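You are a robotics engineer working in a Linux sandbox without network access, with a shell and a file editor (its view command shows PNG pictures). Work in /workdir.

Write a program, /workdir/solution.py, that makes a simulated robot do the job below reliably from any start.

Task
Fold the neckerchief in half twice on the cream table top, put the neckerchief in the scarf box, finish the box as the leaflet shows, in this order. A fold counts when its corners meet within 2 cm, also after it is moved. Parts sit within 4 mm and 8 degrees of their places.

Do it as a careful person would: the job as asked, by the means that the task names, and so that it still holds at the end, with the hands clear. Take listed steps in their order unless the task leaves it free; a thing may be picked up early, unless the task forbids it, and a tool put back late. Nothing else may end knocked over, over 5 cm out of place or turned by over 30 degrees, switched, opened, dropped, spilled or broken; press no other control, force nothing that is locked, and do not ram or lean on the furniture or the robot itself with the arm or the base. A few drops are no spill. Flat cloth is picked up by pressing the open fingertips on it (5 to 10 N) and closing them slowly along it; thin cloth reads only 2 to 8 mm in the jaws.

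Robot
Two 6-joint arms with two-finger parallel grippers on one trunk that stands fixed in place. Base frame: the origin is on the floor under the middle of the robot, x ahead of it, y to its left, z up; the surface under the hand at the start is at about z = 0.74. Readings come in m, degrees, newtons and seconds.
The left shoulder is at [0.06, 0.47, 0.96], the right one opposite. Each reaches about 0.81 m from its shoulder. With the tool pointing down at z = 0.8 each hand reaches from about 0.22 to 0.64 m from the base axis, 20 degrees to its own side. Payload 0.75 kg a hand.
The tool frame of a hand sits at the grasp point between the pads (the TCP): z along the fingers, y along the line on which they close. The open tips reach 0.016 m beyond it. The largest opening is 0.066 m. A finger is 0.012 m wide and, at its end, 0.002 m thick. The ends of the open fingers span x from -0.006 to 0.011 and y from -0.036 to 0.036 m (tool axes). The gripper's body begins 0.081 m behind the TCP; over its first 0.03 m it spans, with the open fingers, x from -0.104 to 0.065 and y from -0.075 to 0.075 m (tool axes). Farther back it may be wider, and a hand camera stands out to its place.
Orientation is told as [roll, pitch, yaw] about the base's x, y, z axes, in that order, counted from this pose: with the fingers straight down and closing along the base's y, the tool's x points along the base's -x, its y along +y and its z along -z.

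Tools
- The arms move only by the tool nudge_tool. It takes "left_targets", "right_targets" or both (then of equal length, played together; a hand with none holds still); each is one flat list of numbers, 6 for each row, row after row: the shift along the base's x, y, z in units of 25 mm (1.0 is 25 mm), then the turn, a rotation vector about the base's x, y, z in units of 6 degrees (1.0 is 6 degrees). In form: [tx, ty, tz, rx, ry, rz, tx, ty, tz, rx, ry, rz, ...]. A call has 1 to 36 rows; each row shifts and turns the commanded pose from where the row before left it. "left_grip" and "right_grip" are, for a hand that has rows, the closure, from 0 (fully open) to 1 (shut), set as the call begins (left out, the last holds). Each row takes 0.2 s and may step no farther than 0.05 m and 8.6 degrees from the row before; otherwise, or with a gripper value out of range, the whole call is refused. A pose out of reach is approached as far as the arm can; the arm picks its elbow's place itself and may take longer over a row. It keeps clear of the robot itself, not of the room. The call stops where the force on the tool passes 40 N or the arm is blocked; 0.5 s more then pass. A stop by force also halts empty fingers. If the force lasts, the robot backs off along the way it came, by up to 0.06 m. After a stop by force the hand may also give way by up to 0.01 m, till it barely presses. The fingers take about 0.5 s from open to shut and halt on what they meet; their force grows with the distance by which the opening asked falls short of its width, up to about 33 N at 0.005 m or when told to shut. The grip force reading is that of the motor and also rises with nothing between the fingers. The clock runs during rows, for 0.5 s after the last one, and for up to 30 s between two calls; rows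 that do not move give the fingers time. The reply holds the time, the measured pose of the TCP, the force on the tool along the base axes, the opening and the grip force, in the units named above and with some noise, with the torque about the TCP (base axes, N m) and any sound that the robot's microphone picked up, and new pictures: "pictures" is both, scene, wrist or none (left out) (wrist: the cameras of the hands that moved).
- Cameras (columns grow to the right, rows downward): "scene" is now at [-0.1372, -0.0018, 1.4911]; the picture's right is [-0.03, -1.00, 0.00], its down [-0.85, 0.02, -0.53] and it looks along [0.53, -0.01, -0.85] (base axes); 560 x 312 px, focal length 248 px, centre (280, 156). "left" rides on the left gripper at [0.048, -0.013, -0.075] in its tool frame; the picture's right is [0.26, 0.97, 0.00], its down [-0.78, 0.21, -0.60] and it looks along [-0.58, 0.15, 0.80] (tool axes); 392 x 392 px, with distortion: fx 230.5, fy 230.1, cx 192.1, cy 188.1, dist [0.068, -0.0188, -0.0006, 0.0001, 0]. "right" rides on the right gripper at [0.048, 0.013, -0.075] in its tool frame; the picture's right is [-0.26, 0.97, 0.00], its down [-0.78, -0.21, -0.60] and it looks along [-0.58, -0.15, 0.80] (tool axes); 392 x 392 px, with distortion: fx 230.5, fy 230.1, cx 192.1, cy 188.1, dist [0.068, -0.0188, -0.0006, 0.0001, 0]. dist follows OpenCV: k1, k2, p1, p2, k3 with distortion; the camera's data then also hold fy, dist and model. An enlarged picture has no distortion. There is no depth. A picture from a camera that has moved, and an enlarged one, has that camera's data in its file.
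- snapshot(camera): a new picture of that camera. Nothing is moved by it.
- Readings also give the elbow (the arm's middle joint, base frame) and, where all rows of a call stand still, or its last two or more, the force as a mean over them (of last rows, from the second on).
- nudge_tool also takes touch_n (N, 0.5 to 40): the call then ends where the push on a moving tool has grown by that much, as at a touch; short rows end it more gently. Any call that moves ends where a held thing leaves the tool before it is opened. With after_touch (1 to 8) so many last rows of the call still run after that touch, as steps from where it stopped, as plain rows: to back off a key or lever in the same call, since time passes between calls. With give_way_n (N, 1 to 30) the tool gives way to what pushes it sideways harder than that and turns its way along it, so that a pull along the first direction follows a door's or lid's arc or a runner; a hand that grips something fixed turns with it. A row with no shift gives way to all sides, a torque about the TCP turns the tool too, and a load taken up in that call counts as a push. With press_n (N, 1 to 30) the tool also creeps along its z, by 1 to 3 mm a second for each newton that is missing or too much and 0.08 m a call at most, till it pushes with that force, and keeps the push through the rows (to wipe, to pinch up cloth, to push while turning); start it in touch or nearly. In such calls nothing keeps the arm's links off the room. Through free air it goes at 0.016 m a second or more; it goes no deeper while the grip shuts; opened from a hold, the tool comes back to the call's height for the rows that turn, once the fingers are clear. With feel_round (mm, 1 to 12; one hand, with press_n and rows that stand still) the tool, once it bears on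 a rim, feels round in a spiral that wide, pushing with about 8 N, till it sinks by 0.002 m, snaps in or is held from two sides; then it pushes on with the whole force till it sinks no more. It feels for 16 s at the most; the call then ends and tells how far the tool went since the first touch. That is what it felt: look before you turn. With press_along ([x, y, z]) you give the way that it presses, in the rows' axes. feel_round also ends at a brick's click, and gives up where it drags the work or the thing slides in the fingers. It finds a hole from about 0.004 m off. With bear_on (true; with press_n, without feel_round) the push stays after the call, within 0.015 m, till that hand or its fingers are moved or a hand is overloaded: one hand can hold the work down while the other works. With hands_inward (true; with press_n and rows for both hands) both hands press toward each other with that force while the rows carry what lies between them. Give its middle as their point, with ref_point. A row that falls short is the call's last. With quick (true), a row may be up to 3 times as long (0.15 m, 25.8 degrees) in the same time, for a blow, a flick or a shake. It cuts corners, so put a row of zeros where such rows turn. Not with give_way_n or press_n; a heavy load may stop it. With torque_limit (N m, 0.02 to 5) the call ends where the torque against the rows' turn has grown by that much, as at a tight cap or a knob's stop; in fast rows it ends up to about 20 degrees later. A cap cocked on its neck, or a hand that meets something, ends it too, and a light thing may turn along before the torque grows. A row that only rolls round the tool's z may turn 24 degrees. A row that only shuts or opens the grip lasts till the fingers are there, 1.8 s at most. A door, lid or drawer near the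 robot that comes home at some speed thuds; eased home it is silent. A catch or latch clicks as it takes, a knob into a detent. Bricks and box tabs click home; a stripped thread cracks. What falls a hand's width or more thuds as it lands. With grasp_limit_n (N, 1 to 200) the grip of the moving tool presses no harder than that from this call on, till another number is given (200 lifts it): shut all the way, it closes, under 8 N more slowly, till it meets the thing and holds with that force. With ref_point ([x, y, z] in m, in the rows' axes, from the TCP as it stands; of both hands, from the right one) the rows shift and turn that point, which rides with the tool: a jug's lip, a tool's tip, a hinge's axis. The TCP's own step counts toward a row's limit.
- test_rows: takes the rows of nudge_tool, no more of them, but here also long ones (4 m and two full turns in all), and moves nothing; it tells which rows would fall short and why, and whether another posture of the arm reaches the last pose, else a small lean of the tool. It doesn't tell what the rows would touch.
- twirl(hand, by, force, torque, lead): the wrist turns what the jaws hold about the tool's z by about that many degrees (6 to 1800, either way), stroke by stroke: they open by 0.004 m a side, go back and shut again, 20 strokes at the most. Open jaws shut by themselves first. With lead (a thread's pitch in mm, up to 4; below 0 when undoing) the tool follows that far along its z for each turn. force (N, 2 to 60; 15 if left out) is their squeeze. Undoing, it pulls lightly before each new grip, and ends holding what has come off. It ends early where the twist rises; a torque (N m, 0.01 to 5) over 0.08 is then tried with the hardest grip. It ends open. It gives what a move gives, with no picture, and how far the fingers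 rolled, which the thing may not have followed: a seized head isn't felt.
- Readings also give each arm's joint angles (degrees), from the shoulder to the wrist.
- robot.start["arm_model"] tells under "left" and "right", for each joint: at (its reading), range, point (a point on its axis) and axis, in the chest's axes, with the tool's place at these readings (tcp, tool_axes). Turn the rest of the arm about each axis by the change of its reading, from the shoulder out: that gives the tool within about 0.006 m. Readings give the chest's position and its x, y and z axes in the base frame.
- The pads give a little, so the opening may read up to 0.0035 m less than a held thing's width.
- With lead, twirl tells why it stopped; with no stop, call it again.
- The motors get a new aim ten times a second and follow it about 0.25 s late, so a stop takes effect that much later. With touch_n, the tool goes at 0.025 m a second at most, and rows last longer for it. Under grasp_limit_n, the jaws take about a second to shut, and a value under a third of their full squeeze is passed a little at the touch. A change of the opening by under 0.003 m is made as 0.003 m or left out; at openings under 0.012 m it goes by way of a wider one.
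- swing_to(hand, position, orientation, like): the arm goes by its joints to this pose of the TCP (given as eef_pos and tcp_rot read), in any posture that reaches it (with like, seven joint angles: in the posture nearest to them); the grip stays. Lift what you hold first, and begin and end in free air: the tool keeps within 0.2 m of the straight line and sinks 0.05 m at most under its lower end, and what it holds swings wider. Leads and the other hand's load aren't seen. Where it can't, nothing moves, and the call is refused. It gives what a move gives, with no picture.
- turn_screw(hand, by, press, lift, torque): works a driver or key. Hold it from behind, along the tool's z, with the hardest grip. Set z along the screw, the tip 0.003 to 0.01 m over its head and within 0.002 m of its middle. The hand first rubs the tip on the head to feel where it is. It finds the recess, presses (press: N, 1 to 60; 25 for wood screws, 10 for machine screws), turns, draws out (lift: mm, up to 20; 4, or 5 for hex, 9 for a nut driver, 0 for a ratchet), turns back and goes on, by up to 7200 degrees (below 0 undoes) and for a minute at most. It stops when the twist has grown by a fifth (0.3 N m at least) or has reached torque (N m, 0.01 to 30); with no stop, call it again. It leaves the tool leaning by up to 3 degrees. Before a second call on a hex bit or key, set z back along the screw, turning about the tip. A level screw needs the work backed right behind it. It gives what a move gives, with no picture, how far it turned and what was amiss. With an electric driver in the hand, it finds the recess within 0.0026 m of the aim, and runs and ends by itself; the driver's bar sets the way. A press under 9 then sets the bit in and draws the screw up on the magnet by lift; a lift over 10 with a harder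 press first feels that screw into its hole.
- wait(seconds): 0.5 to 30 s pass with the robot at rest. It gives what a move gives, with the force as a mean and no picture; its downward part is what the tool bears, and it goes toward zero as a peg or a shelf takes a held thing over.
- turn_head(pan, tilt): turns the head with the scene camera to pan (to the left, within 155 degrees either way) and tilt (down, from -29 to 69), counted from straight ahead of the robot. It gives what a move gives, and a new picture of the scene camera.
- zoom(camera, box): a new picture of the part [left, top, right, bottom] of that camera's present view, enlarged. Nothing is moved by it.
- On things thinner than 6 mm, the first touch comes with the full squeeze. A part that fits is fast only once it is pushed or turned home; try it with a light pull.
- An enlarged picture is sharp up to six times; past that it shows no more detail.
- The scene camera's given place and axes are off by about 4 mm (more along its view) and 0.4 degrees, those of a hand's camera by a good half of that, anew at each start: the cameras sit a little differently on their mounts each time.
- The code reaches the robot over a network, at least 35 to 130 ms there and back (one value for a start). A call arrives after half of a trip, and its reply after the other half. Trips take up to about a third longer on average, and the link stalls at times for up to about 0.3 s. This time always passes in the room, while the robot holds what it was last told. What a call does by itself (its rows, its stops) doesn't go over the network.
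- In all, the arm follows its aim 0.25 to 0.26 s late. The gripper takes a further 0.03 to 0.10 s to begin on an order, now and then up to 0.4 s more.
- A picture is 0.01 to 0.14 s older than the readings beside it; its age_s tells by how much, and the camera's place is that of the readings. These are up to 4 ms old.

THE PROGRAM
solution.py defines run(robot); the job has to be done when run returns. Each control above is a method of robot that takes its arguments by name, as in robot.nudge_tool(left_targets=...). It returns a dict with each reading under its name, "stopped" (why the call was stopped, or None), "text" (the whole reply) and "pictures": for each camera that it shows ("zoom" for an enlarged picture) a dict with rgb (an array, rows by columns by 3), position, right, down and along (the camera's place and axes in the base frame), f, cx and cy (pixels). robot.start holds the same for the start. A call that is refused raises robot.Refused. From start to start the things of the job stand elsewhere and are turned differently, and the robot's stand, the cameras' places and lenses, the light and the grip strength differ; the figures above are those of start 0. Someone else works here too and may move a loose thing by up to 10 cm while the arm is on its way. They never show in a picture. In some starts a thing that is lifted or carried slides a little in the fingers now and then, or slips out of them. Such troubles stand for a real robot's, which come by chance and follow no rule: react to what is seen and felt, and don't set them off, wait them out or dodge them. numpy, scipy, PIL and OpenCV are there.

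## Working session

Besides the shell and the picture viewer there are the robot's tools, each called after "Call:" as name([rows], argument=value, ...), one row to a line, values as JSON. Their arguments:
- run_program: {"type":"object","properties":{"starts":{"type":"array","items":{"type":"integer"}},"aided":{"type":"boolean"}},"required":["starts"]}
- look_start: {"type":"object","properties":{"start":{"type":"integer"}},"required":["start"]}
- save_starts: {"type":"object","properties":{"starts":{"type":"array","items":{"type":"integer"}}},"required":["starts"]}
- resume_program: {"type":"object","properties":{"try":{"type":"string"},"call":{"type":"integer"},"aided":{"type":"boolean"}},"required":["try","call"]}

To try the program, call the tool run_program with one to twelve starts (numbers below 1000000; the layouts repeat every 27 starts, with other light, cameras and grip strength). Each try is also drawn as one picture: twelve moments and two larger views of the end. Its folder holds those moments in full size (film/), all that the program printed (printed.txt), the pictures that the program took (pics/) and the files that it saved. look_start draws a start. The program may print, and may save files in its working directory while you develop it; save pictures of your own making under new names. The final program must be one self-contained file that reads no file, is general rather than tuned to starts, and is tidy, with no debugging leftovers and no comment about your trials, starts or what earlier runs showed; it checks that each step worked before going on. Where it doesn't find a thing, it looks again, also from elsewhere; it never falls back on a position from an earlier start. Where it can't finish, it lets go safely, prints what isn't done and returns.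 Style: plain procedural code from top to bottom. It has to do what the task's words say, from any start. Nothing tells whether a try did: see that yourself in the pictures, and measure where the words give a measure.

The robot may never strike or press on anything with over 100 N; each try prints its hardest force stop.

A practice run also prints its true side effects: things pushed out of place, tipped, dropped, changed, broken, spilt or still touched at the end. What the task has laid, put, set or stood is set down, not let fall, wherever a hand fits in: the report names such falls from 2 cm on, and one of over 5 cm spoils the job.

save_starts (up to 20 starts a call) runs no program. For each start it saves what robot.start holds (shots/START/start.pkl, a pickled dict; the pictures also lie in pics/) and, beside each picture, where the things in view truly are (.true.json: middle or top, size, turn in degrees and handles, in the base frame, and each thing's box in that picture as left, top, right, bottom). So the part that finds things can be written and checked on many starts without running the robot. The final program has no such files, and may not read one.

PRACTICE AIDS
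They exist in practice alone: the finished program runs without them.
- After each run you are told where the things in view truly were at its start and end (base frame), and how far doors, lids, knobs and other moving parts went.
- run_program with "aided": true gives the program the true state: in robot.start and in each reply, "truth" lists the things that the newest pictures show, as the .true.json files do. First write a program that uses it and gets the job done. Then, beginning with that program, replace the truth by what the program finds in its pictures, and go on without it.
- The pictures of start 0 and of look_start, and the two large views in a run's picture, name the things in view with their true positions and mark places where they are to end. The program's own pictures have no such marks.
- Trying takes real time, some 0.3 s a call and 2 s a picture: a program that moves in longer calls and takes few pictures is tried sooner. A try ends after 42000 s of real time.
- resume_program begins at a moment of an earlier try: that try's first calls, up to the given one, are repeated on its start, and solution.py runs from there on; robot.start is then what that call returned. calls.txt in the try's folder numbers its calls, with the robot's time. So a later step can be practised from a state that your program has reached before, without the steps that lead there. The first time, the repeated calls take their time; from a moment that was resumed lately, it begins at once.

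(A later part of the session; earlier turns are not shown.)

```bash
cd /workdir; for s in 62 75; do grep -B7 -A4 -m1 '!!' runs/123_start$s/log.txt | grep -v 'quick rows' | cut -c1-260; echo; done; grep -B6 -A3 -m1 TROUBLE runs/123_start75/log.txt | cut -c1-230; sed -n 1,250p dev/p4_gifts.py
```

```text
69 #34 at grip [-0.041 -0.598 -1.481]
72 #35 gripped 0.0292 15.9 [-0.528 -1.604 -2.973]
89 #44   sink [ 1.53  -1.228  9.267] [0.4, -1.1, 3.7]
90 #45   sink [ 0.521 -0.336  6.258] [0.3, -1.5, 4.4]
91 #46   sink [ 0.843 -0.211  5.65 ] [-1.5, -1.8, 15.6]
92 #47   sink [ 0.944 -0.282  2.73 ] [-5.0, 0.3, 16.4]
93 #48   sink [ 1.159 -0.338  2.537] [-4.6, 1.0, 29.8]
93 #49 !! nudge_tool stopped in row 2 (right hand): the force on the tool passed its limit at 44 N (the readings are from after the stop); the commanded pose is now the measured one []
94 #49   sink [ 1.03  -0.197  2.935] [0.0, 0.4, 4.2]
95 #50 set down [-0.388  0.357 -0.323]
100 #58 gift_in scent bottle scene (array([  0.53 ,   0.193, 108.757]), 0.0, '', '0.34')

68 #31 gripped 0.0291 15.3 [-0.012 -1.456 -2.03 ]
82 #38   sink [ 1.098 -0.908  8.889] [-0.7, 2.3, 3.0]
84 #39   sink [ 1.832 -1.577  5.97 ] [-0.1, 1.6, 3.7]
84 #40   sink [ 1.623 -2.144  5.154] [-0.3, 0.9, 14.7]
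86 #41   sink [ 1.851 -2.415  3.255] [0.3, 1.8, 15.4]
87 #42   sink [ 2.279 -2.615  0.744] [0.1, -1.6, 16.3]
88 #43   sink [ 2.247 -2.781  0.348] [-3.0, 1.1, 27.6]
88 #44 !! nudge_tool stopped in row 2 (right hand): the force on the tool passed its limit at 40 N (the readings are from after the stop); the commanded pose is now the measured one []
89 #44   sink [ 2.352 -2.368  0.846] [-1.8, 0.3, 5.5]
90 #45 set down [ 0.701 -1.656 -2.685]
95 #55 gift_in scent bottle scene (array([  0.476,   0.052, 108.176]), 0.0, '', '0.26')

1061 #537 down [array([ 1.577,  1.374, 10.037])]
1065 #539 pressed [array([3.056, 2.553, 1.093])]
1070 #540 pinched [('right', 0.0022)]
1072 #541 lifted [0.0022]
1078 #543 !! nudge_tool None ['right hand out of reach, approached as far as the arm can: row 12 (row 12: the arm is stretched; short by 0.016 m and 7.0 degrees)']
1081 #543 haul [array([170., -66., -13.])] [0.0022]
1081 #543 TROUBLE the right arm cannot follow its path glide<haul<trail_tip<hang_by_two_corners<spread_from_heap<fold_into_box
1083 #544 EXC fold_into_box Trouble('the right arm cannot follow its path') glide<let_go<put_down<fold_into_box<stage
1083 #545 quick rows 12 took 3.10 cpu 0.02


# ---------------------------------------------------------------- room for the hands

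PLATE = [-0.325, 0.0, 0.0, 0.5, 1.0, 0.11]  # blocks: x, y, yaw, half length, half width, height


def carton_blocks(name):
    length, width, _ = SHAPES[name][0]
    if name == "box":
        return np.array([[*W["box"], length, width, BOX_HIGH]])
    return np.array([[*W["lid"], length, width, LID_HIGH], [*W["lid"], 0.04, 0.07, 0.052]])


def box_parts():
    """The box's four walls and the insert with the pockets."""
    length, width, _ = SHAPES["box"][0]
    parts = [(x, 0, 0.002, width, BOX_HIGH) for x in (-length, length)] + [(0, y, length, 0.002, BOX_HIGH) for y in (-width, width)]
    parts += [(POCKET_ROW, 0, 0.029, width, POCKET_TOP - 0.003)]
    return np.array([[*apply(flat_frame(W["box"]), [x, y, 0])[:2], W["box"][2], *rest] for x, y, *rest in parts])


def blocks_but(*skipped):
    """All that stands in the way, but for the named things."""
    blocks = [[PLATE]] + [carton_blocks(name) for name in SHAPES if name not in skipped]
    blocks += [[[*xy, 0, 0.017, 0.017, 0.035]] for name, xy in W["gifts"].items() if name not in skipped]
    blocks += [[[*xy, 0, 0.01, 0.01, W["cloth high"]]] for xy in W["cloth"] if "cloth" not in skipped]
    return np.vstack(blocks)


def clearance(points, blocks):
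    """The least distance from the points to the blocks; below zero inside one."""
    d = np.asarray(points)[:, None] - np.c_[blocks[:, :2], W["table"] + blocks[:, 5]]
    c, s = heading(blocks[:, 2])
    out = np.stack([abs(d[..., 0] * c + d[..., 1] * s) - blocks[:, 3],
                    abs(d[..., 1] * c - d[..., 0] * s) - blocks[:, 4], d[..., 2]], -1)
    return float((np.linalg.norm(np.maximum(out, 0), axis=-1) + np.minimum(out.max(-1), 0)).min())


def gripper_points(T, width):
    fingers = [[x, side * (width / 2 + 0.002 + 0.3 * back), TIP - back] for back in (0, 0.012, 0.025, 0.045, 0.07)
               for side in (-1, 1) for x in (-0.006 - 0.1 * back, 0.008 + 0.1 * back)]
    body = [[x, y, -0.081] for x, y in ((0.02, -0.075), (0.02, 0.075), (-0.02, -0.075), (-0.02, 0.075),
                                        (0.06, -0.02), (0.06, 0.02), (0.03, 0.0))]
    return apply(T, fingers + body + [[-0.104, -0.03, -0.105], [-0.104, 0.03, -0.105]])


def touch_down(hand, force=3.0, **options):
    return still([hand], 4, press_n=force, press_along=[0, 0, -1], **options)


def lift(hands, by, **options):
    return glide({hand: [shifted(pose(hand), UP * by)] for hand in hands}, step=0.015, **options)


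def back_off(hand, by):
    """Draws the fingers back along their own line."""
    glide({hand: [shifted(pose(hand), -by * pose(hand)[:3, 2])]}, step=0.015)


def sink(hand, goal, stalls):
    """Lowers the hand in short steps straight over its goal, till it is there or has stalled so many times in a row.

    Steps that never go back up keep the joints' friction, and with it the hand's place, steady.
    """
    lags = []
    for _ in range(45):
        if pose(hand)[2, 3] < goal[2, 3] or len(lags) == stalls:
            break
        aim = between(pose(hand), goal, 0.6)
        aim[2, 3] = pose(hand)[2, 3] - 0.003
        glide({hand: [aim]}, rest=1)
        lag = pose(hand)[2, 3] - aim[2, 3]
        lags = lags + [lag] if lag > 0.0017 else []
        note("  sink", (pose(hand) - goal)[:3, 3] * 1000, W["reply"][hand + "_ft_force"])
    if lags:
        nudge({hand: [[0, 0, sum(lags), 0, 0, 0]]})


def release(hand, by=0.016):
    still([hand], 3, {hand: min(opening(hand) + by, JAWS)})
    back_off(hand, 0.06)


def set_down(hand, goal):
    """Lowers what the hand holds till it stands, with the tool at about this pose, and lets go."""
    for room in (0.02, 0.012, 0.005):
        if pose(hand)[2, 3] > goal[2, 3] + room + 0.002:
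            glide({hand: [shifted(goal, UP * room)]}, step=0.008, rest=1)
    sink(hand, shifted(goal, -0.006 * UP), 2)
    note("set down", (pose(hand) - goal)[:3, 3] * 1000)
    release(hand)


def unload():
    """Sets down, straight under the hands, a gift or the lid that they still hold."""
    for hand in HANDS:
        if opening(hand) > 0.015 and W["reply"][hand + "_gripper_force"] > 5:
            sink(hand, shifted(pose(hand), UP * (W["table"] + 0.008 - tips(hand)[2])), 3)
            release(hand)


def over_all(hand, goal, **options):
    """Takes the empty hand to a pose by a way that passes over everything on the table."""
    for T in (pose(hand), goal):
        short = W["table"] + 0.11 - apply(T, [0, 0, TIP])[2]
        high = shifted(T, UP * short)
        if short > 0.01 and reaches(hand, high):
            swing({hand: high}, step=0.035)
    swing({hand: goal}, step=0.03, **options)


# ---------------------------------------------------------------- the gifts

GIFT_SQUEEZE = 15


def grip_pose(gift, grip):
    """The tool's pose on a gift; grip: the yaw from the gift's own, the lean, and the height over the gift's foot."""
    yaw, lean, height = grip
    point = apply(flat_frame(gift["place"], gift["height"]), [0.003 * gift["lying"], 0, height + 0.00014 * abs(lean)])
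    return tool_pose(point, gift["place"][2] + yaw, lean, depth=TIP - 0.003)


def grip_width(gift, grip):
    return gift["size"][0 if round(grip[0] / 90) % 2 else 1]


def pose_cost(hand, T, width, blocks, room):
    """How awkward a pose over the table is; None if the hand cannot take it and come to it along its fingers."""
    q, points = solve_arm(hand, T), gripper_points(T, width)
    if q is None or points[:, 2].min() < W["table"] or not reaches(hand, shifted(T, -0.06 * T[:3, 2])) or not reaches(hand, shifted(T, UP * 0.04)):
        return None
    return 0.4 * abs(q[5]) + 300 * max(room - clearance(points, blocks), 0)


def plan_grip(hand, gift, turns, leans, heights):
    """The best grip among these turns, leans and heights, with its cost; the grip is None if there is none."""
    place, best = gift["place"], (None, np.inf)
    blocks = np.vstack([blocks_but(gift["name"], "box", *["cloth"] * (gift["height"] > 0)), box_parts()])
    for yaw in turns:
        for height in heights:
            for lean in leans:
                grip = yaw, lean if abs(wrap(place[2] + yaw - outward(hand, place))) < 90 else -lean, height
                cost = pose_cost(hand, grip_pose(gift, grip), grip_width(gift, grip) + 0.02, blocks, 0.006)
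                if cost is not None:
                    best = min(best, (grip, cost + lean / 20 + abs(wrap(yaw, 90)) / 10 + 20 * (height - heights[0])), key=lambda choice: choice[1])
                    break
    return best


def pocket_turns(name):
    """The yaws, from a gift's own, of the grips with which the fingers have room at its pocket."""
    length, width, _ = GIFTS[name][0]
    return (0, 90, 180, 270) if length == width else (0, 180) if name == "scent bottle" else (90, 270)


def any_grip(hand, gift):
    if gift.get("wedged"):
        return plan_grip(hand, gift, (0, 180) if gift["name"] == "scent bottle" else (90, 270), [0], [0.017])
    return plan_grip(hand, gift, range(0, 360, 15), range(0, 61, 6), (0.01, 0.017) if gift["height"] else (0.01,))


def holds(hand, width):
    return width - 0.005 < opening(hand) < width + 0.003


def place_from_close(hand, gift):
    """A gift's place in the picture of the hand that is over it; None if it is not where it was."""
    size, place, view = gift["size"], gift["place"], hand_view(hand)
    fits = [fit_gift(view, size, place[:2], pixels, gift["height"]) for _, xy, pixels in gift_patches(view, gift["name"])[:3]
            if dist(xy, place[:2]) < 0.02 + 2 * gift["height"]]
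    seen, miss = min(fits, key=lambda fit: fit[1], default=(place, np.inf))
    turned = wrap(seen[2] - place[2], 90 if abs(size[0] - size[1]) < 0.002 else 180)
    note("close", gift["name"], (seen - place) * [1000, 1000, 0], turned, miss)
    if miss > (2.5 if gift["height"] else 1.4):
        return None
    place = np.r_[seen[:2], place[2] + turned]
    if abs(turned) > 20 or dist(place[:2], gift["place"][:2]) > 0.015:
        W["seen close"] = {**gift, "place": place}
        return None
    return place


def take_gift(hand, gift, grip):
    """Looks at the gift from close by and grips it. Gives the gift's frame in the tool's, or None."""
    size, width, T = gift["size"], grip_width(gift, grip), grip_pose(gift, grip)
    over_all(hand, shifted(T, -0.06 * T[:3, 2]), grips={hand: JAWS}, rest=2, pictures="wrist")
    place = gift["place"].copy() if gift.get("wedged") else place_from_close(hand, gift)
    if place is None:
        return None
    T = grip_pose({**gift, "place": place}, grip)
    near = shifted(T, -0.03 * T[:3, 2])
    glide({hand: [near]}, step=0.015, rest=1, grips={hand: width + 0.02 + 0.0004 * abs(wrap(grip[0], 90))})
    settle({hand: near})
    glide({hand: [T]}, step=0.01, rest=1)
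    if gap(pose(hand), T)[0] < 0.009:
        settle({hand: T}, 0.0015)
    note("at grip", (pose(hand) - T)[:3, 3] * 1000)
    still([hand], 5, {hand: 0}, grasp_limit_n=GIFT_SQUEEZE)
    note("gripped", opening(hand), W["reply"][hand + "_gripper_force"], (pose(hand) - T)[:3, 3] * 1000)
    if opening(hand) < min(size) - 0.006:
        release(hand, width + 0.02)
        return None
    if holds(hand, width):                  # the jaws have turned it square to themselves, and centred it
        place[2] += wrap(grip[0], 90)
    held = np.linalg.inv(pose(hand)) @ flat_frame(place, gift["height"])
    held[1, 3] = 0.0
    return held


def low_path(hand, gift, held, now, goal):
    """Poses that carry a gift level from the frame `now` to just over its goal (x, y, yaw), no higher than need be."""
    size, blocks = gift["size"], blocks_but(gift["name"])
    start = np.r_[now[:2, 3], bearing(now[:, 0])]
    roll = [wrap(bearing(np.cross((flat_frame(place) @ np.linalg.inv(held))[:3, 1], UP)) - outward(hand, place))
            for place in (start, goal)]
    spin = roll[1] - roll[0] + outward(hand, goal) - outward(hand, start)
    count = int(max(dist(start[:2], goal[:2]) / 0.02, abs(spin) / 7)) + 2
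    places = np.linspace(start, [goal[0], goal[1], start[2] + spin], count)
    heights = []
    for place in places:
        points = np.vstack([apply(flat_frame(place), block(*size[:2], 0, 0.01)),
                            gripper_points(flat_frame(place) @ np.linalg.inv(held), size[0])])
        height = 0.014
        while height < 0.12 and clearance(points + UP * height, blocks) < 0.014:
            height += 0.005
        heights.append(height)
    heights = [max(height - 0.012 * max(abs(i - k) - 1, 0) for k, height in enumerate(heights)) for i in range(count)]
    return [flat_frame(place, height) @ np.linalg.inv(held) for place, height in zip(places, heights)]


def carry_gift(hand, gift, held, goal):
    """Carries the gift to just over its goal; False if it has left the fingers."""
    path = low_path(hand, gift, held, pose(hand) @ held, goal)
    for poses in (path[:1], path[1:]):
        glide({hand: poses}, step=0.021, rest=1)
        if opening(hand) < min(gift["size"]) - 0.006:
            return False
        settle({hand: poses[-1]}, 0.005, 1)
    if gap(pose(hand), path[-1])[0] > 0.02:
        raise Trouble(f"the way of the {gift['name']} is blocked")
    return True


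def righting(T, gift, spin):
    """Poses from the grip T on that lift a lying gift, turn its top up and hold it where it then stands."""
    middle, across = above(gift["place"], gift["size"][2] / 2), np.append(heading(gift["place"][2] + 90), 0)
    steps = [(0, 0.034), *((t, 0.034) for t in np.linspace(0.2, 1, 5)), (1, gift["size"][0] / 2)]
    return [frame(above(middle, height), turn(UP * np.radians(spin * t)) @ turn(-across * np.pi / 2 * t)) @ shifted(T, -middle)
```

```bash
cd /workdir; wc -l dev/*.py | tail -40; cat dev/p7_cloth.py
```

```text
    14 dev/arm.py
    38 dev/base0.py
    12 dev/build.py
     8 dev/ed.py
    17 dev/m_all.py
    15 dev/m_cal.py
    12 dev/m_g.py
    16 dev/m_look.py
    20 dev/m_t.py
    10 dev/m_u.py
    16 dev/m_x.py
     9 dev/m_y.py
    40 dev/mock.py
    69 dev/off.py
   468 dev/p1_core.py
   219 dev/p2_calib.py
   175 dev/p3_see.py
   487 dev/p4_gifts.py
   171 dev/p5_lid.py
   201 dev/p6_print.py
   362 dev/p7_cloth.py
   432 dev/p7b_fold.py
   210 dev/p7c_job.py
    83 dev/p8_dev.py
    67 dev/vis.py
    13 dev/x_util.py
  3184 total


# ---------------------------------------------------------------- holding the cloth

CLOTH_SQUEEZE = 7
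PINCH_SPAN = 0.045
PRESS = {"press_n": 7, "press_along": [0, 0, -1]}
ONE_LAYER = 0.00245                         # a pinched single layer reads less than this
JAMMED = 0.007                              # and cloth that is wedged crosswise in the jaws more than this
CORNER_HOLD = np.array([0.031, 0.015])      # along the edge on which the jaws close, and in from it


def holds_cloth(*hands):
    return all(opening(hand) > 0.0012 for hand in hands)


def pinch_choice(hand, xy, way, wish=None):
    """(cost, yaw, lean) of the easiest pinch at xy that closes along `way`; the cost is infinite if there is none."""
    best = (np.inf, 0.0, 0.0)
    out, blocks = outward(hand, xy), np.vstack([[PLATE], carton_blocks("box"), carton_blocks("lid")])
    for yaw in (out + wrap(bearing(way) + side - out) for side in (90, -90)):
        ahead = 1 if abs(yaw - out) < 90 else -1
        for lean in np.array([0, 6, 12, -8, 18, 24, -16, 30, 36]) * ahead:
            T = tool_pose(above(xy, 0.0), yaw, lean)
            if clearance(gripper_points(T, PINCH_SPAN), blocks) > 0.008 and reaches(hand, T, shifted(T, UP * 0.08)):
                best = min(best, (abs(lean) / 15 + abs(yaw - (out if wish is None else wish)) / 90, yaw, lean))
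                break
    return best


def hover(spots, aside=0.0):
    """Brings the open hands over their spots (xy, yaw, lean), each from its own side, and has their cameras look."""
    goals = {hand: tool_pose(above(xy, 0.075), yaw, lean) for hand, (xy, yaw, lean) in spots.items()}
    if aside:
        swing({hand: shifted(T, [0, aside * SIDE[hand], 0.03]) for hand, T in goals.items()}, quick=True)
    swing(goals, grips={hand: JAWS for hand in spots}, quick=not aside, rest=2, pictures="wrist")


def close_look(hand, plan, xy, radius=0.09, within=0.017):
    """Where the hand's picture shows the bit of cloth that the plan has at xy; None if it is no longer there."""
    view = hand_view(hand)
    close = cloth_plan(view, xy - 0.12, xy + 0.12)
    points = xy + patch((-radius, radius), (-radius, radius))
    near_cloth = cv2.dilate(plan["red"].astype(np.float32), np.ones((9, 9))) * cv2.erode(plan["seen"].astype(np.float32), np.ones((7, 7)), borderValue=0)
    points = points[(np.linalg.norm(points - xy, axis=1) < radius) & (plan_sample(plan, near_cloth, points) > 0.5)]
    shift = np.zeros(2)
    for blur in (0.005, 0.002):
        due = plan_at(plan, points, blur)[0]

        def misses(shift):
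            ink, seen = plan_at(close, points + shift, blur)
            return (ink - seen * due) / max(np.linalg.norm(seen * due), 1e-3)
        shift = least_squares(lambda shift: np.r_[misses(shift), 10 * shift], shift, x_scale=1e-3, max_nfev=12).x
    note("close look", hand, shift * 1000, "%.2f" % (misses(shift) ** 2).sum())
    dump("close_" + hand, (view, plan["view"], xy))
    return xy + shift if (misses(shift) ** 2).sum() < 0.85 and np.linalg.norm(shift) < within else None


def come_down(goals, span, exact=True):
    """Lowers the hands to their goals in steps that never go back up, so that the joints' friction keeps its way."""
    for _ in range(3):
        glide({hand: [shifted(T, UP * 0.04)] for hand, T in goals.items()}, step=0.02, grips=dict.fromkeys(goals, span))
        for room in (0.029, 0.021, 0.015, 0.01, 0.006, 0.003)[::1 if exact else 2]:
            glide({hand: [shifted(T, UP * min(room, pose(hand)[2, 3] - T[2, 3] - 0.0015))] for hand, T in goals.items()}, step=0.015)
        note("down", [(pose(hand) - T)[:3, 3] * 1000 for hand, T in goals.items()])
        if all(abs((pose(hand) - T)[:2, 3] @ T[:2, 1]) < (0.002 if exact else 0.0045) for hand, T in goals.items()):
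            break


def press_on(spots, high=0.0, exact=True):
    """Presses the open fingertips evenly on the cloth at each spot (xy, yaw, lean)."""
    come_down({hand: tool_pose(above(xy, 0.002 + high), yaw, lean) for hand, (xy, yaw, lean) in spots.items()}, PINCH_SPAN, exact)
    still(spots, 8, **PRESS)
    level = {hand: np.r_[0, 0, 0, np.cross(UP, pose(hand)[:3, 1]) * pose(hand)[2, 1]] for hand in spots}
    nudge({hand: [row] + [np.zeros(6)] * 3 for hand, row in level.items()}, **PRESS)
    note("pressed", [(tips(hand) - above(spots[hand][0], 0)) * 1000 for hand in spots])


def gather(hands):
    """Shuts the pressing fingers slowly."""
    still(hands, 10, dict.fromkeys(hands, 0), grasp_limit_n=CLOTH_SQUEEZE, **PRESS)
    stuck = [hand for hand in hands if opening(hand) > 0.0055]
    if stuck:
        note("stuck", [opening(hand) for hand in hands])
        still(stuck, 5, dict.fromkeys(stuck, 0), grasp_limit_n=CLOTH_SQUEEZE + 2, **PRESS)
    note("pinched", [(hand, opening(hand)) for hand in hands])


def pinch(spots, high=0.0, exact=True):
    """Pinches the cloth at each spot (xy, yaw, lean) and lifts a little; tells whether the hands have it."""
    press_on(spots, high, exact)
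    gather(list(spots))
    lift(spots, 0.04)
    note("lifted", [opening(hand) for hand in spots])
    return holds_cloth(*spots) and all(opening(hand) < JAMMED for hand in spots)


def leaning_poses(hand, points, sag=0.025):
    """Tool poses for (x, y, height, yaw) of the fingertips, leaning outward as far as the reach asks for."""
    leans = [0]
    for *xy, height, yaw in points:
        out = outward(hand, xy)             # the motors' aim lies above and beyond the sagging hand
        poses = ((lean, tool_pose(above(xy, height), yaw, lean, out)) for lean in range(max(leans[-1] - 8, 0), 110, 4))
        leans.append(next((lean for lean, T in poses if reaches(hand, T, shifted(T, sag * np.r_[heading(out) / 2, 1]), margin=5)), None))
        if leans[-1] is None:
            raise Trouble(f"the {hand} arm cannot carry the cloth to {np.round([*xy, height], 2)}")
    leans, steps = np.array(leans[1:]), np.arange(len(points))
    leans = (leans - 6 * abs(steps[:, None] - steps)).max(1)
    leans = np.convolve(np.pad(leans, 1, "edge"), [0.25, 0.5, 0.25], "valid")
    return [tool_pose(above(xy, height), yaw, lean, outward(hand, xy)) for (*xy, height, yaw), lean in zip(points, leans)]


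def haul(paths, brisk=False, **options):
    """Takes the fingertips through (x, y, height, yaw), in one quick row each if brisk; tells whether they have got there
    with the cloth."""
    points = {hand: [np.r_[tips(hand) - UP * W["table"], yaw_of(hand)]] for hand in paths}
    for goals in zip(*paths.values()):
        count = 3 if brisk else 1 + int(max(max(dist(points[hand][-1][:3], goal[:3]) / 0.03, abs(points[hand][-1][3] - goal[3]) / 6)
                                            for hand, goal in zip(paths, goals)))
        for hand, goal in zip(paths, goals):
            points[hand] += list(np.linspace(points[hand][-1], goal, count + 1)[1:])
    for hand, way in points.items():        # the wrist does not roll all the way round
        for point in way[1:]:
            point[3] = np.clip(point[3], outward(hand, point) - 160, outward(hand, point) + 160)
    begun = 1
    for sag in (0.025, 0.055):              # an arm that has fallen short goes on with more lean
        poses = {hand: leaning_poses(hand, way[begun:], sag) for hand, way in points.items()}
        if brisk:
            glide({hand: way[2::3] for hand, way in poses.items()}, 0.148, 24.0, quick=True, **options)
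        else:
            glide(poses, 0.046, **options)
        left = sum(np.linalg.norm(np.array(way)[:, :3] + UP * W["table"] - tips(hand), axis=1) for hand, way in points.items())
        note("haul", [((tips(hand) - above(way[-1], way[-1][2])) * 1000).round() for hand, way in points.items()], [opening(hand) for hand in paths])
        if left[-1] < 0.04 * len(paths) or brisk or W["reply"]["stopped"] or not holds_cloth(*paths):
            break
        begun = max(int(left.argmin()), 1)
    return holds_cloth(*paths) and left[-1] < 0.05 * len(paths)


def haul_both(path, half, yaws, **options):
    """Takes both hands, `half` to either side of the cloth's middle line, through (x, height)."""
    return haul({hand: [(x, cloth_middle() + SIDE[hand] * half, height, yaws[hand]) for x, height in path] for hand in HANDS},
                **options)


def let_go(*hands):
    """Opens the hands and draws them back from the cloth."""
    still(hands, 3, dict.fromkeys(hands, 0.035))
    glide({hand: [shifted(pose(hand), -0.07 * pose(hand)[:3, 2])] for hand in hands}, step=0.015)


def put_down():
    """Lays what the hands still hold of the cloth on the middle of the table, and parks them."""
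    holding = [hand for hand in HANDS if holds_cloth(hand) and opening(hand) < 0.015 and tips(hand)[2] > W["table"] + 0.05]
    for hand in HANDS:
        if hand not in holding and tips(hand)[2] < W["table"] + 0.06:
            still([hand], 3, {hand: max(opening(hand), 0.035)})
    park(*(hand for hand in HANDS if hand not in holding))
    if holding:
        half = min(dist(tips("left"), tips("right")) / 2, 0.15) if len(holding) == 2 else 0.05
        try:
            uncross_wrists(holding)
            haul({hand: [(x, cloth_middle() + SIDE[hand] * half, height, np.clip(yaw_of(hand), -135, 135))
                         for x, height in ((0.36, np.clip(tips(hand)[2] - W["table"], 0.15, 0.3)), (0.46, 0.04))] for hand in holding})
        finally:
            let_go(*holding)
            park(*holding)


# ---------------------------------------------------------------- spreading the cloth

def hold_on(hand, sheet, u, doubt):
    """A hold on the sheet's first edge, at the length u along it."""
    xy, corner = on_sheet(sheet, (u, CORNER_HOLD[1])), bool(u < CLOTH / 2)
    inward = bearing(unit(sheet[2]) + corner * unit(sheet[1]))
    cost, yaw, lean = pinch_choice(hand, xy, sheet[1], inward + SIDE[hand] * 40)
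    return {"hand": hand, "spot": (xy, yaw, lean), "corner": corner, "cost": cost + doubt,
            "twist": SIDE[hand] * 40 + wrap(yaw - inward - SIDE[hand] * 40), "sense": np.sign(np.linalg.det(sheet[1:]))}


def corner_holds(hand, plan, sheets):
    """Holds at flat corners, closing along each sheet's first edge."""
    near = patch((0.006, 0.065), (0.006, 0.03))
    return [hold_on(hand, sheet, CORNER_HOLD[0], 4 * (print_misses(plan, sheet, near, 0.002) ** 2).sum()) for sheet in sheets]


def best_holds(hands, plan, worth):
    """Holds at corners, or else on the outline, the best first. worth(xy) tells how well a place suits; below zero it does not."""
    corners = [way for sheet, _ in find_corners(plan, 0.42) if worth(sheet[0]) > 0 for way in (sheet, flipped(sheet))]
    holds = [hold for hand in hands for hold in corner_holds(hand, plan, corners)]
    if all(hold["cost"] > 4 for hold in holds):
        edges = [(sheet, 3 + 8 * miss - worth(on_sheet(sheet, (CLOTH / 2, 0)))) for sheet, miss in find_borders(plan, worth)]
        holds += [hold_on(hand, sheet, CLOTH / 2, doubt) for hand in hands for sheet, doubt in sorted(edges, key=lambda edge: edge[1])[:8]]
    return sorted((hold for hold in holds if hold["cost"] < np.inf), key=lambda hold: hold["cost"])


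def take_hold(plan, hold, clean=False):
    """Pinches the cloth at a hold. A clean one has to be at its very spot and on one layer, or it is let go again."""
    hand, (xy, yaw, lean) = hold["hand"], hold["spot"]
    dump("tip", (plan["view"], [], hold["spot"]))
    note("HOLD", hand, "corner" * hold["corner"], xy, "%.0f %.0f cost %.1f twist %.0f" % (yaw, lean, hold["cost"], hold["twist"]))
    hover({hand: hold["spot"]})
    seen = close_look(hand, plan, xy, 0.04, 0.012)
    hold["corner"] &= seen is not None
    if hold["corner"] or not clean:
        if pinch({hand: (xy if seen is None else seen, yaw, lean)}, 0.0, False) and (on_corner(hold) or not clean):
            return True
        lift([hand], -0.025)
        let_go(hand)
    park(hand)
    return False


def table_end():
    """An x at which cloth hangs down in front of the table. Drawn up over the edge from there, it cannot tuck under."""
    return 0.175 + ahead()


def trail_tip(hold, turned, lower):
    """Lets the cloth hang from one hold and draws it onto the table, so that its farthest corner trails. Gives the way to that."""
    hand, side = hold["hand"], SIDE[hold["hand"]]
    start, end = np.array([table_end(), -side * 0.07]), np.array([0.59 + ahead(), side * 0.19])
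    yaw = hold["twist"] - side * (148 - turned)
    up = [(*tips(hand)[:2], max(tips(hand)[2] - W["table"], 0.3), yaw_of(hand)), (0.3, -side * 0.02, 0.55, yaw), (*start, 0.55, yaw)]
    over = [(*start, 0.4 - lower, yaw), (*(start + end) / 2, 0.37 - lower, yaw), (*end, 0.27 - lower, yaw)]
    return unit(start - end) if haul({hand: up}, rest=5) and haul({hand: over}, rest=1) else None


def on_corner(hold):
    """Whether a hand has a corner and nothing else."""
    return hold["corner"] and opening(hold["hand"]) < ONE_LAYER


def trail_corner(holds, half):
    """Lets the cloth hang from two holds and draws it onto the table. Gives the plan and the holds on corners that trail
    there, the best first: those next to a corner that is held."""
    yaws = {hand: hold["twist"] - SIDE[hand] * 90 for hand, hold in holds.items()}
    near = table_end()
    if not haul_both([(0.42, 0.3), (0.3, 0.44), (near, 0.44)], half, yaws, rest=5):
        return None, []
    oc("hang0")
    if not haul_both([(near, 0.22), (near + 0.2, 0.19), (near + 0.42, 0.07)], half, yaws, rest=1):
        return None, []
    plan = see_cloth()
    dump("trail", plan["view"])
    meet("TRAILED")
    sheets, found = [way for sheet, _ in find_corners(plan, 0.42) for way in (sheet, flipped(sheet))], []
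    keepers = [hand for hand in holds if on_corner(holds[hand])]
    for rank, keeper in enumerate(keepers or sorted(HANDS, key=opening)):
        for sheet in sheets:
            way = tips(keeper)[:2] - sheet[0]
            if 0.25 < np.linalg.norm(way) < 0.4 and unit(way) @ unit(sheet[1]) > 0.9 or not keepers and way[0] > 0.15:
                along, across = corner_holds(OTHER[keeper], plan, [sheet, flipped(sheet)])
                shared = {"last": bool(keepers), "sense": along["sense"]}
                doubt = 1.5 * (rank + (bool(keepers) and along["sense"] != SIDE[OTHER[keeper]]))
                found += [{**hold, **shared, "across": k, "cost": hold["cost"] + 2 * k + doubt} for k, hold in enumerate((along, across))]
    return plan, sorted((hold for hold in found if hold["cost"] < np.inf), key=lambda hold: hold["cost"])


def hand_over(kept, new):
    """Lifts the cloth by the new hold and lets the other one go."""
    paths = {hand: [(x, SIDE[hand] * y, height, yaw_of(hand))]
             for hand, x, y, height in ((kept["hand"], 0.45, 0.15, 0.12), (new["hand"], 0.34, 0.08, 0.45))}
    lifted = haul(paths)
    let_go(kept["hand"])
    park(kept["hand"])
    return lifted


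def hang_by_two_corners(plan, failures, turn_over):
    """From any heap: gets a corner into each hand, two that are neighbours. Gives the holds, the older first, or None.

    Hung from a point of its edge, the cloth ends in a corner; hung from that point and that corner, in a neighbour of it.
    The face that is pinched ends up on top, so to turn the cloth over it is first trailed backward, and taken by that tip.
    """
    middle = np.median(W["cloth"], axis=0)
    choices = best_holds(HANDS, plan, lambda xy: 10 * dist(xy, middle))
    choices = [hold for k, hold in enumerate(choices) if all(dist(hold["spot"][0], other["spot"][0]) > 0.015 for other in choices[:k])]
    if failures % 4 == 3 or not choices:
        fetch_cloth(failures // 2)
        return None
    kept, new, lower = choices[failures % 4 % len(choices)], None, 0.0
    if not take_hold(plan, kept):
        return None
    for turned in [0] * turn_over + [0, 50, -40, 90, 0, 50]:
        if new is None:
            way = trail_tip(kept, 180 - turned if turn_over else turned, lower)
            if way is None:
                return None
            plan = see_cloth()
            dump("trail", plan["view"])
            meet("TRAILED")
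            last = ((plan["low"] + cloth_outline(plan)[0] * plan["cell"]) @ way).max()
            if last - tips(kept["hand"])[:2] @ way < 0.2:
                lower = min(lower + 0.1, 0.2)
                continue
            choices = best_holds([OTHER[kept["hand"]]], plan, lambda xy: 20 * (xy @ way - last + 0.1))
            if not choices or not take_hold(plan, choices[0]):
                continue
            new = choices[0]
        if turn_over:
            note("OVER")
            if not hand_over(kept, new):
                return None
            kept, new, lower, turn_over = new, None, 0.0, False
            continue
        mark("PC")
        holds = {hold["hand"]: hold for hold in (kept, new)}
        half = dist(tips("left"), tips("right")) / 2
        plan, choices = trail_corner(holds, half)
        if not choices and holds_cloth(*HANDS):
            plan, choices = trail_corner(holds, half - 0.03)
        if not holds_cloth(*HANDS):
            return None
        free = choices[0]["hand"] if choices else (kept if on_corner(new) else new)["hand"]
        kept, new, lower = holds[OTHER[free]], None, 0.0
        let_go(free)
        if choices and take_hold(plan, choices[0], clean=True):
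            new = choices[0]
            if new["last"]:
                return kept, new
        else:
            park(free)
    return None


def hang_taut(yaws, most):
    """Lifts the cloth by two corners and takes the hands apart till it holds them back, or up to `most`. Gives half their
    distance, or None if the cloth is lost."""
    def apart(step):
        nudge({hand: [[0, SIDE[hand] * step / 2, 0, 0, 0, 0], np.zeros(6)] for hand in HANDS})
        return tips("left")[1] - tips("right")[1]
    x, _, z = (tips("left") + tips("right")) / 2
    if not haul_both([(np.clip(x, 0.36, 0.48), height) for height in (np.clip(z - W["table"], 0.15, 0.39), 0.39)], 0.124, yaws):
        return None
    widths = [apart(0.012)]
    while widths[-1] < most - 0.008 and len(widths) < 16:
        widths.append(apart(0.012))
        if widths[-1] - widths[-2] < 0.006:
            widths.append(apart(-0.026))
            break
    note("taut", np.array(widths) * 1000)
    return widths[-1] / 2 if holds_cloth(*HANDS) else None


# The x and the height of the hands. The first way begins with a level run, so that the hem trails when it lands and does not tuck under.
LAY_TOWARD = [(0.655, 0.412), (0.517, 0.392), (0.455, 0.29), (0.41, 0.155), (0.315, 0.068), (0.262, 0.018)]
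LAY_AWAY = [(0.175, 0.29), (0.3, 0.27), (0.45, 0.2), (0.56, 0.11), (0.617, 0.05), (0.635, 0.028)]


def lay_flat(half, yaws, toward):
    """Lays out the cloth that hangs taut from two corners. It is to trail on the side on which it leaves the fingers."""
    reach = shoulder("left")[0] + np.sqrt(0.7 ** 2 - (shoulder("left")[1] + abs(cloth_middle()) - half) ** 2)
    path = [(min(x + ahead(), reach), height) for x, height in (LAY_TOWARD if toward else LAY_AWAY)]
    if toward:
        laid = haul_both(path[:1], half, yaws, rest=10) and haul_both(path[1:], half, yaws, brisk=True, rest=2)
        dump("laid", see_cloth()["view"]); meet("LAID")  # DEV
    else:
        laid = haul_both([(0.3, 0.47), (table_end(), 0.47)], half, yaws, rest=6) and haul_both(path, half, yaws, rest=2)
    if laid:
        let_go(*HANDS)
    return laid
```

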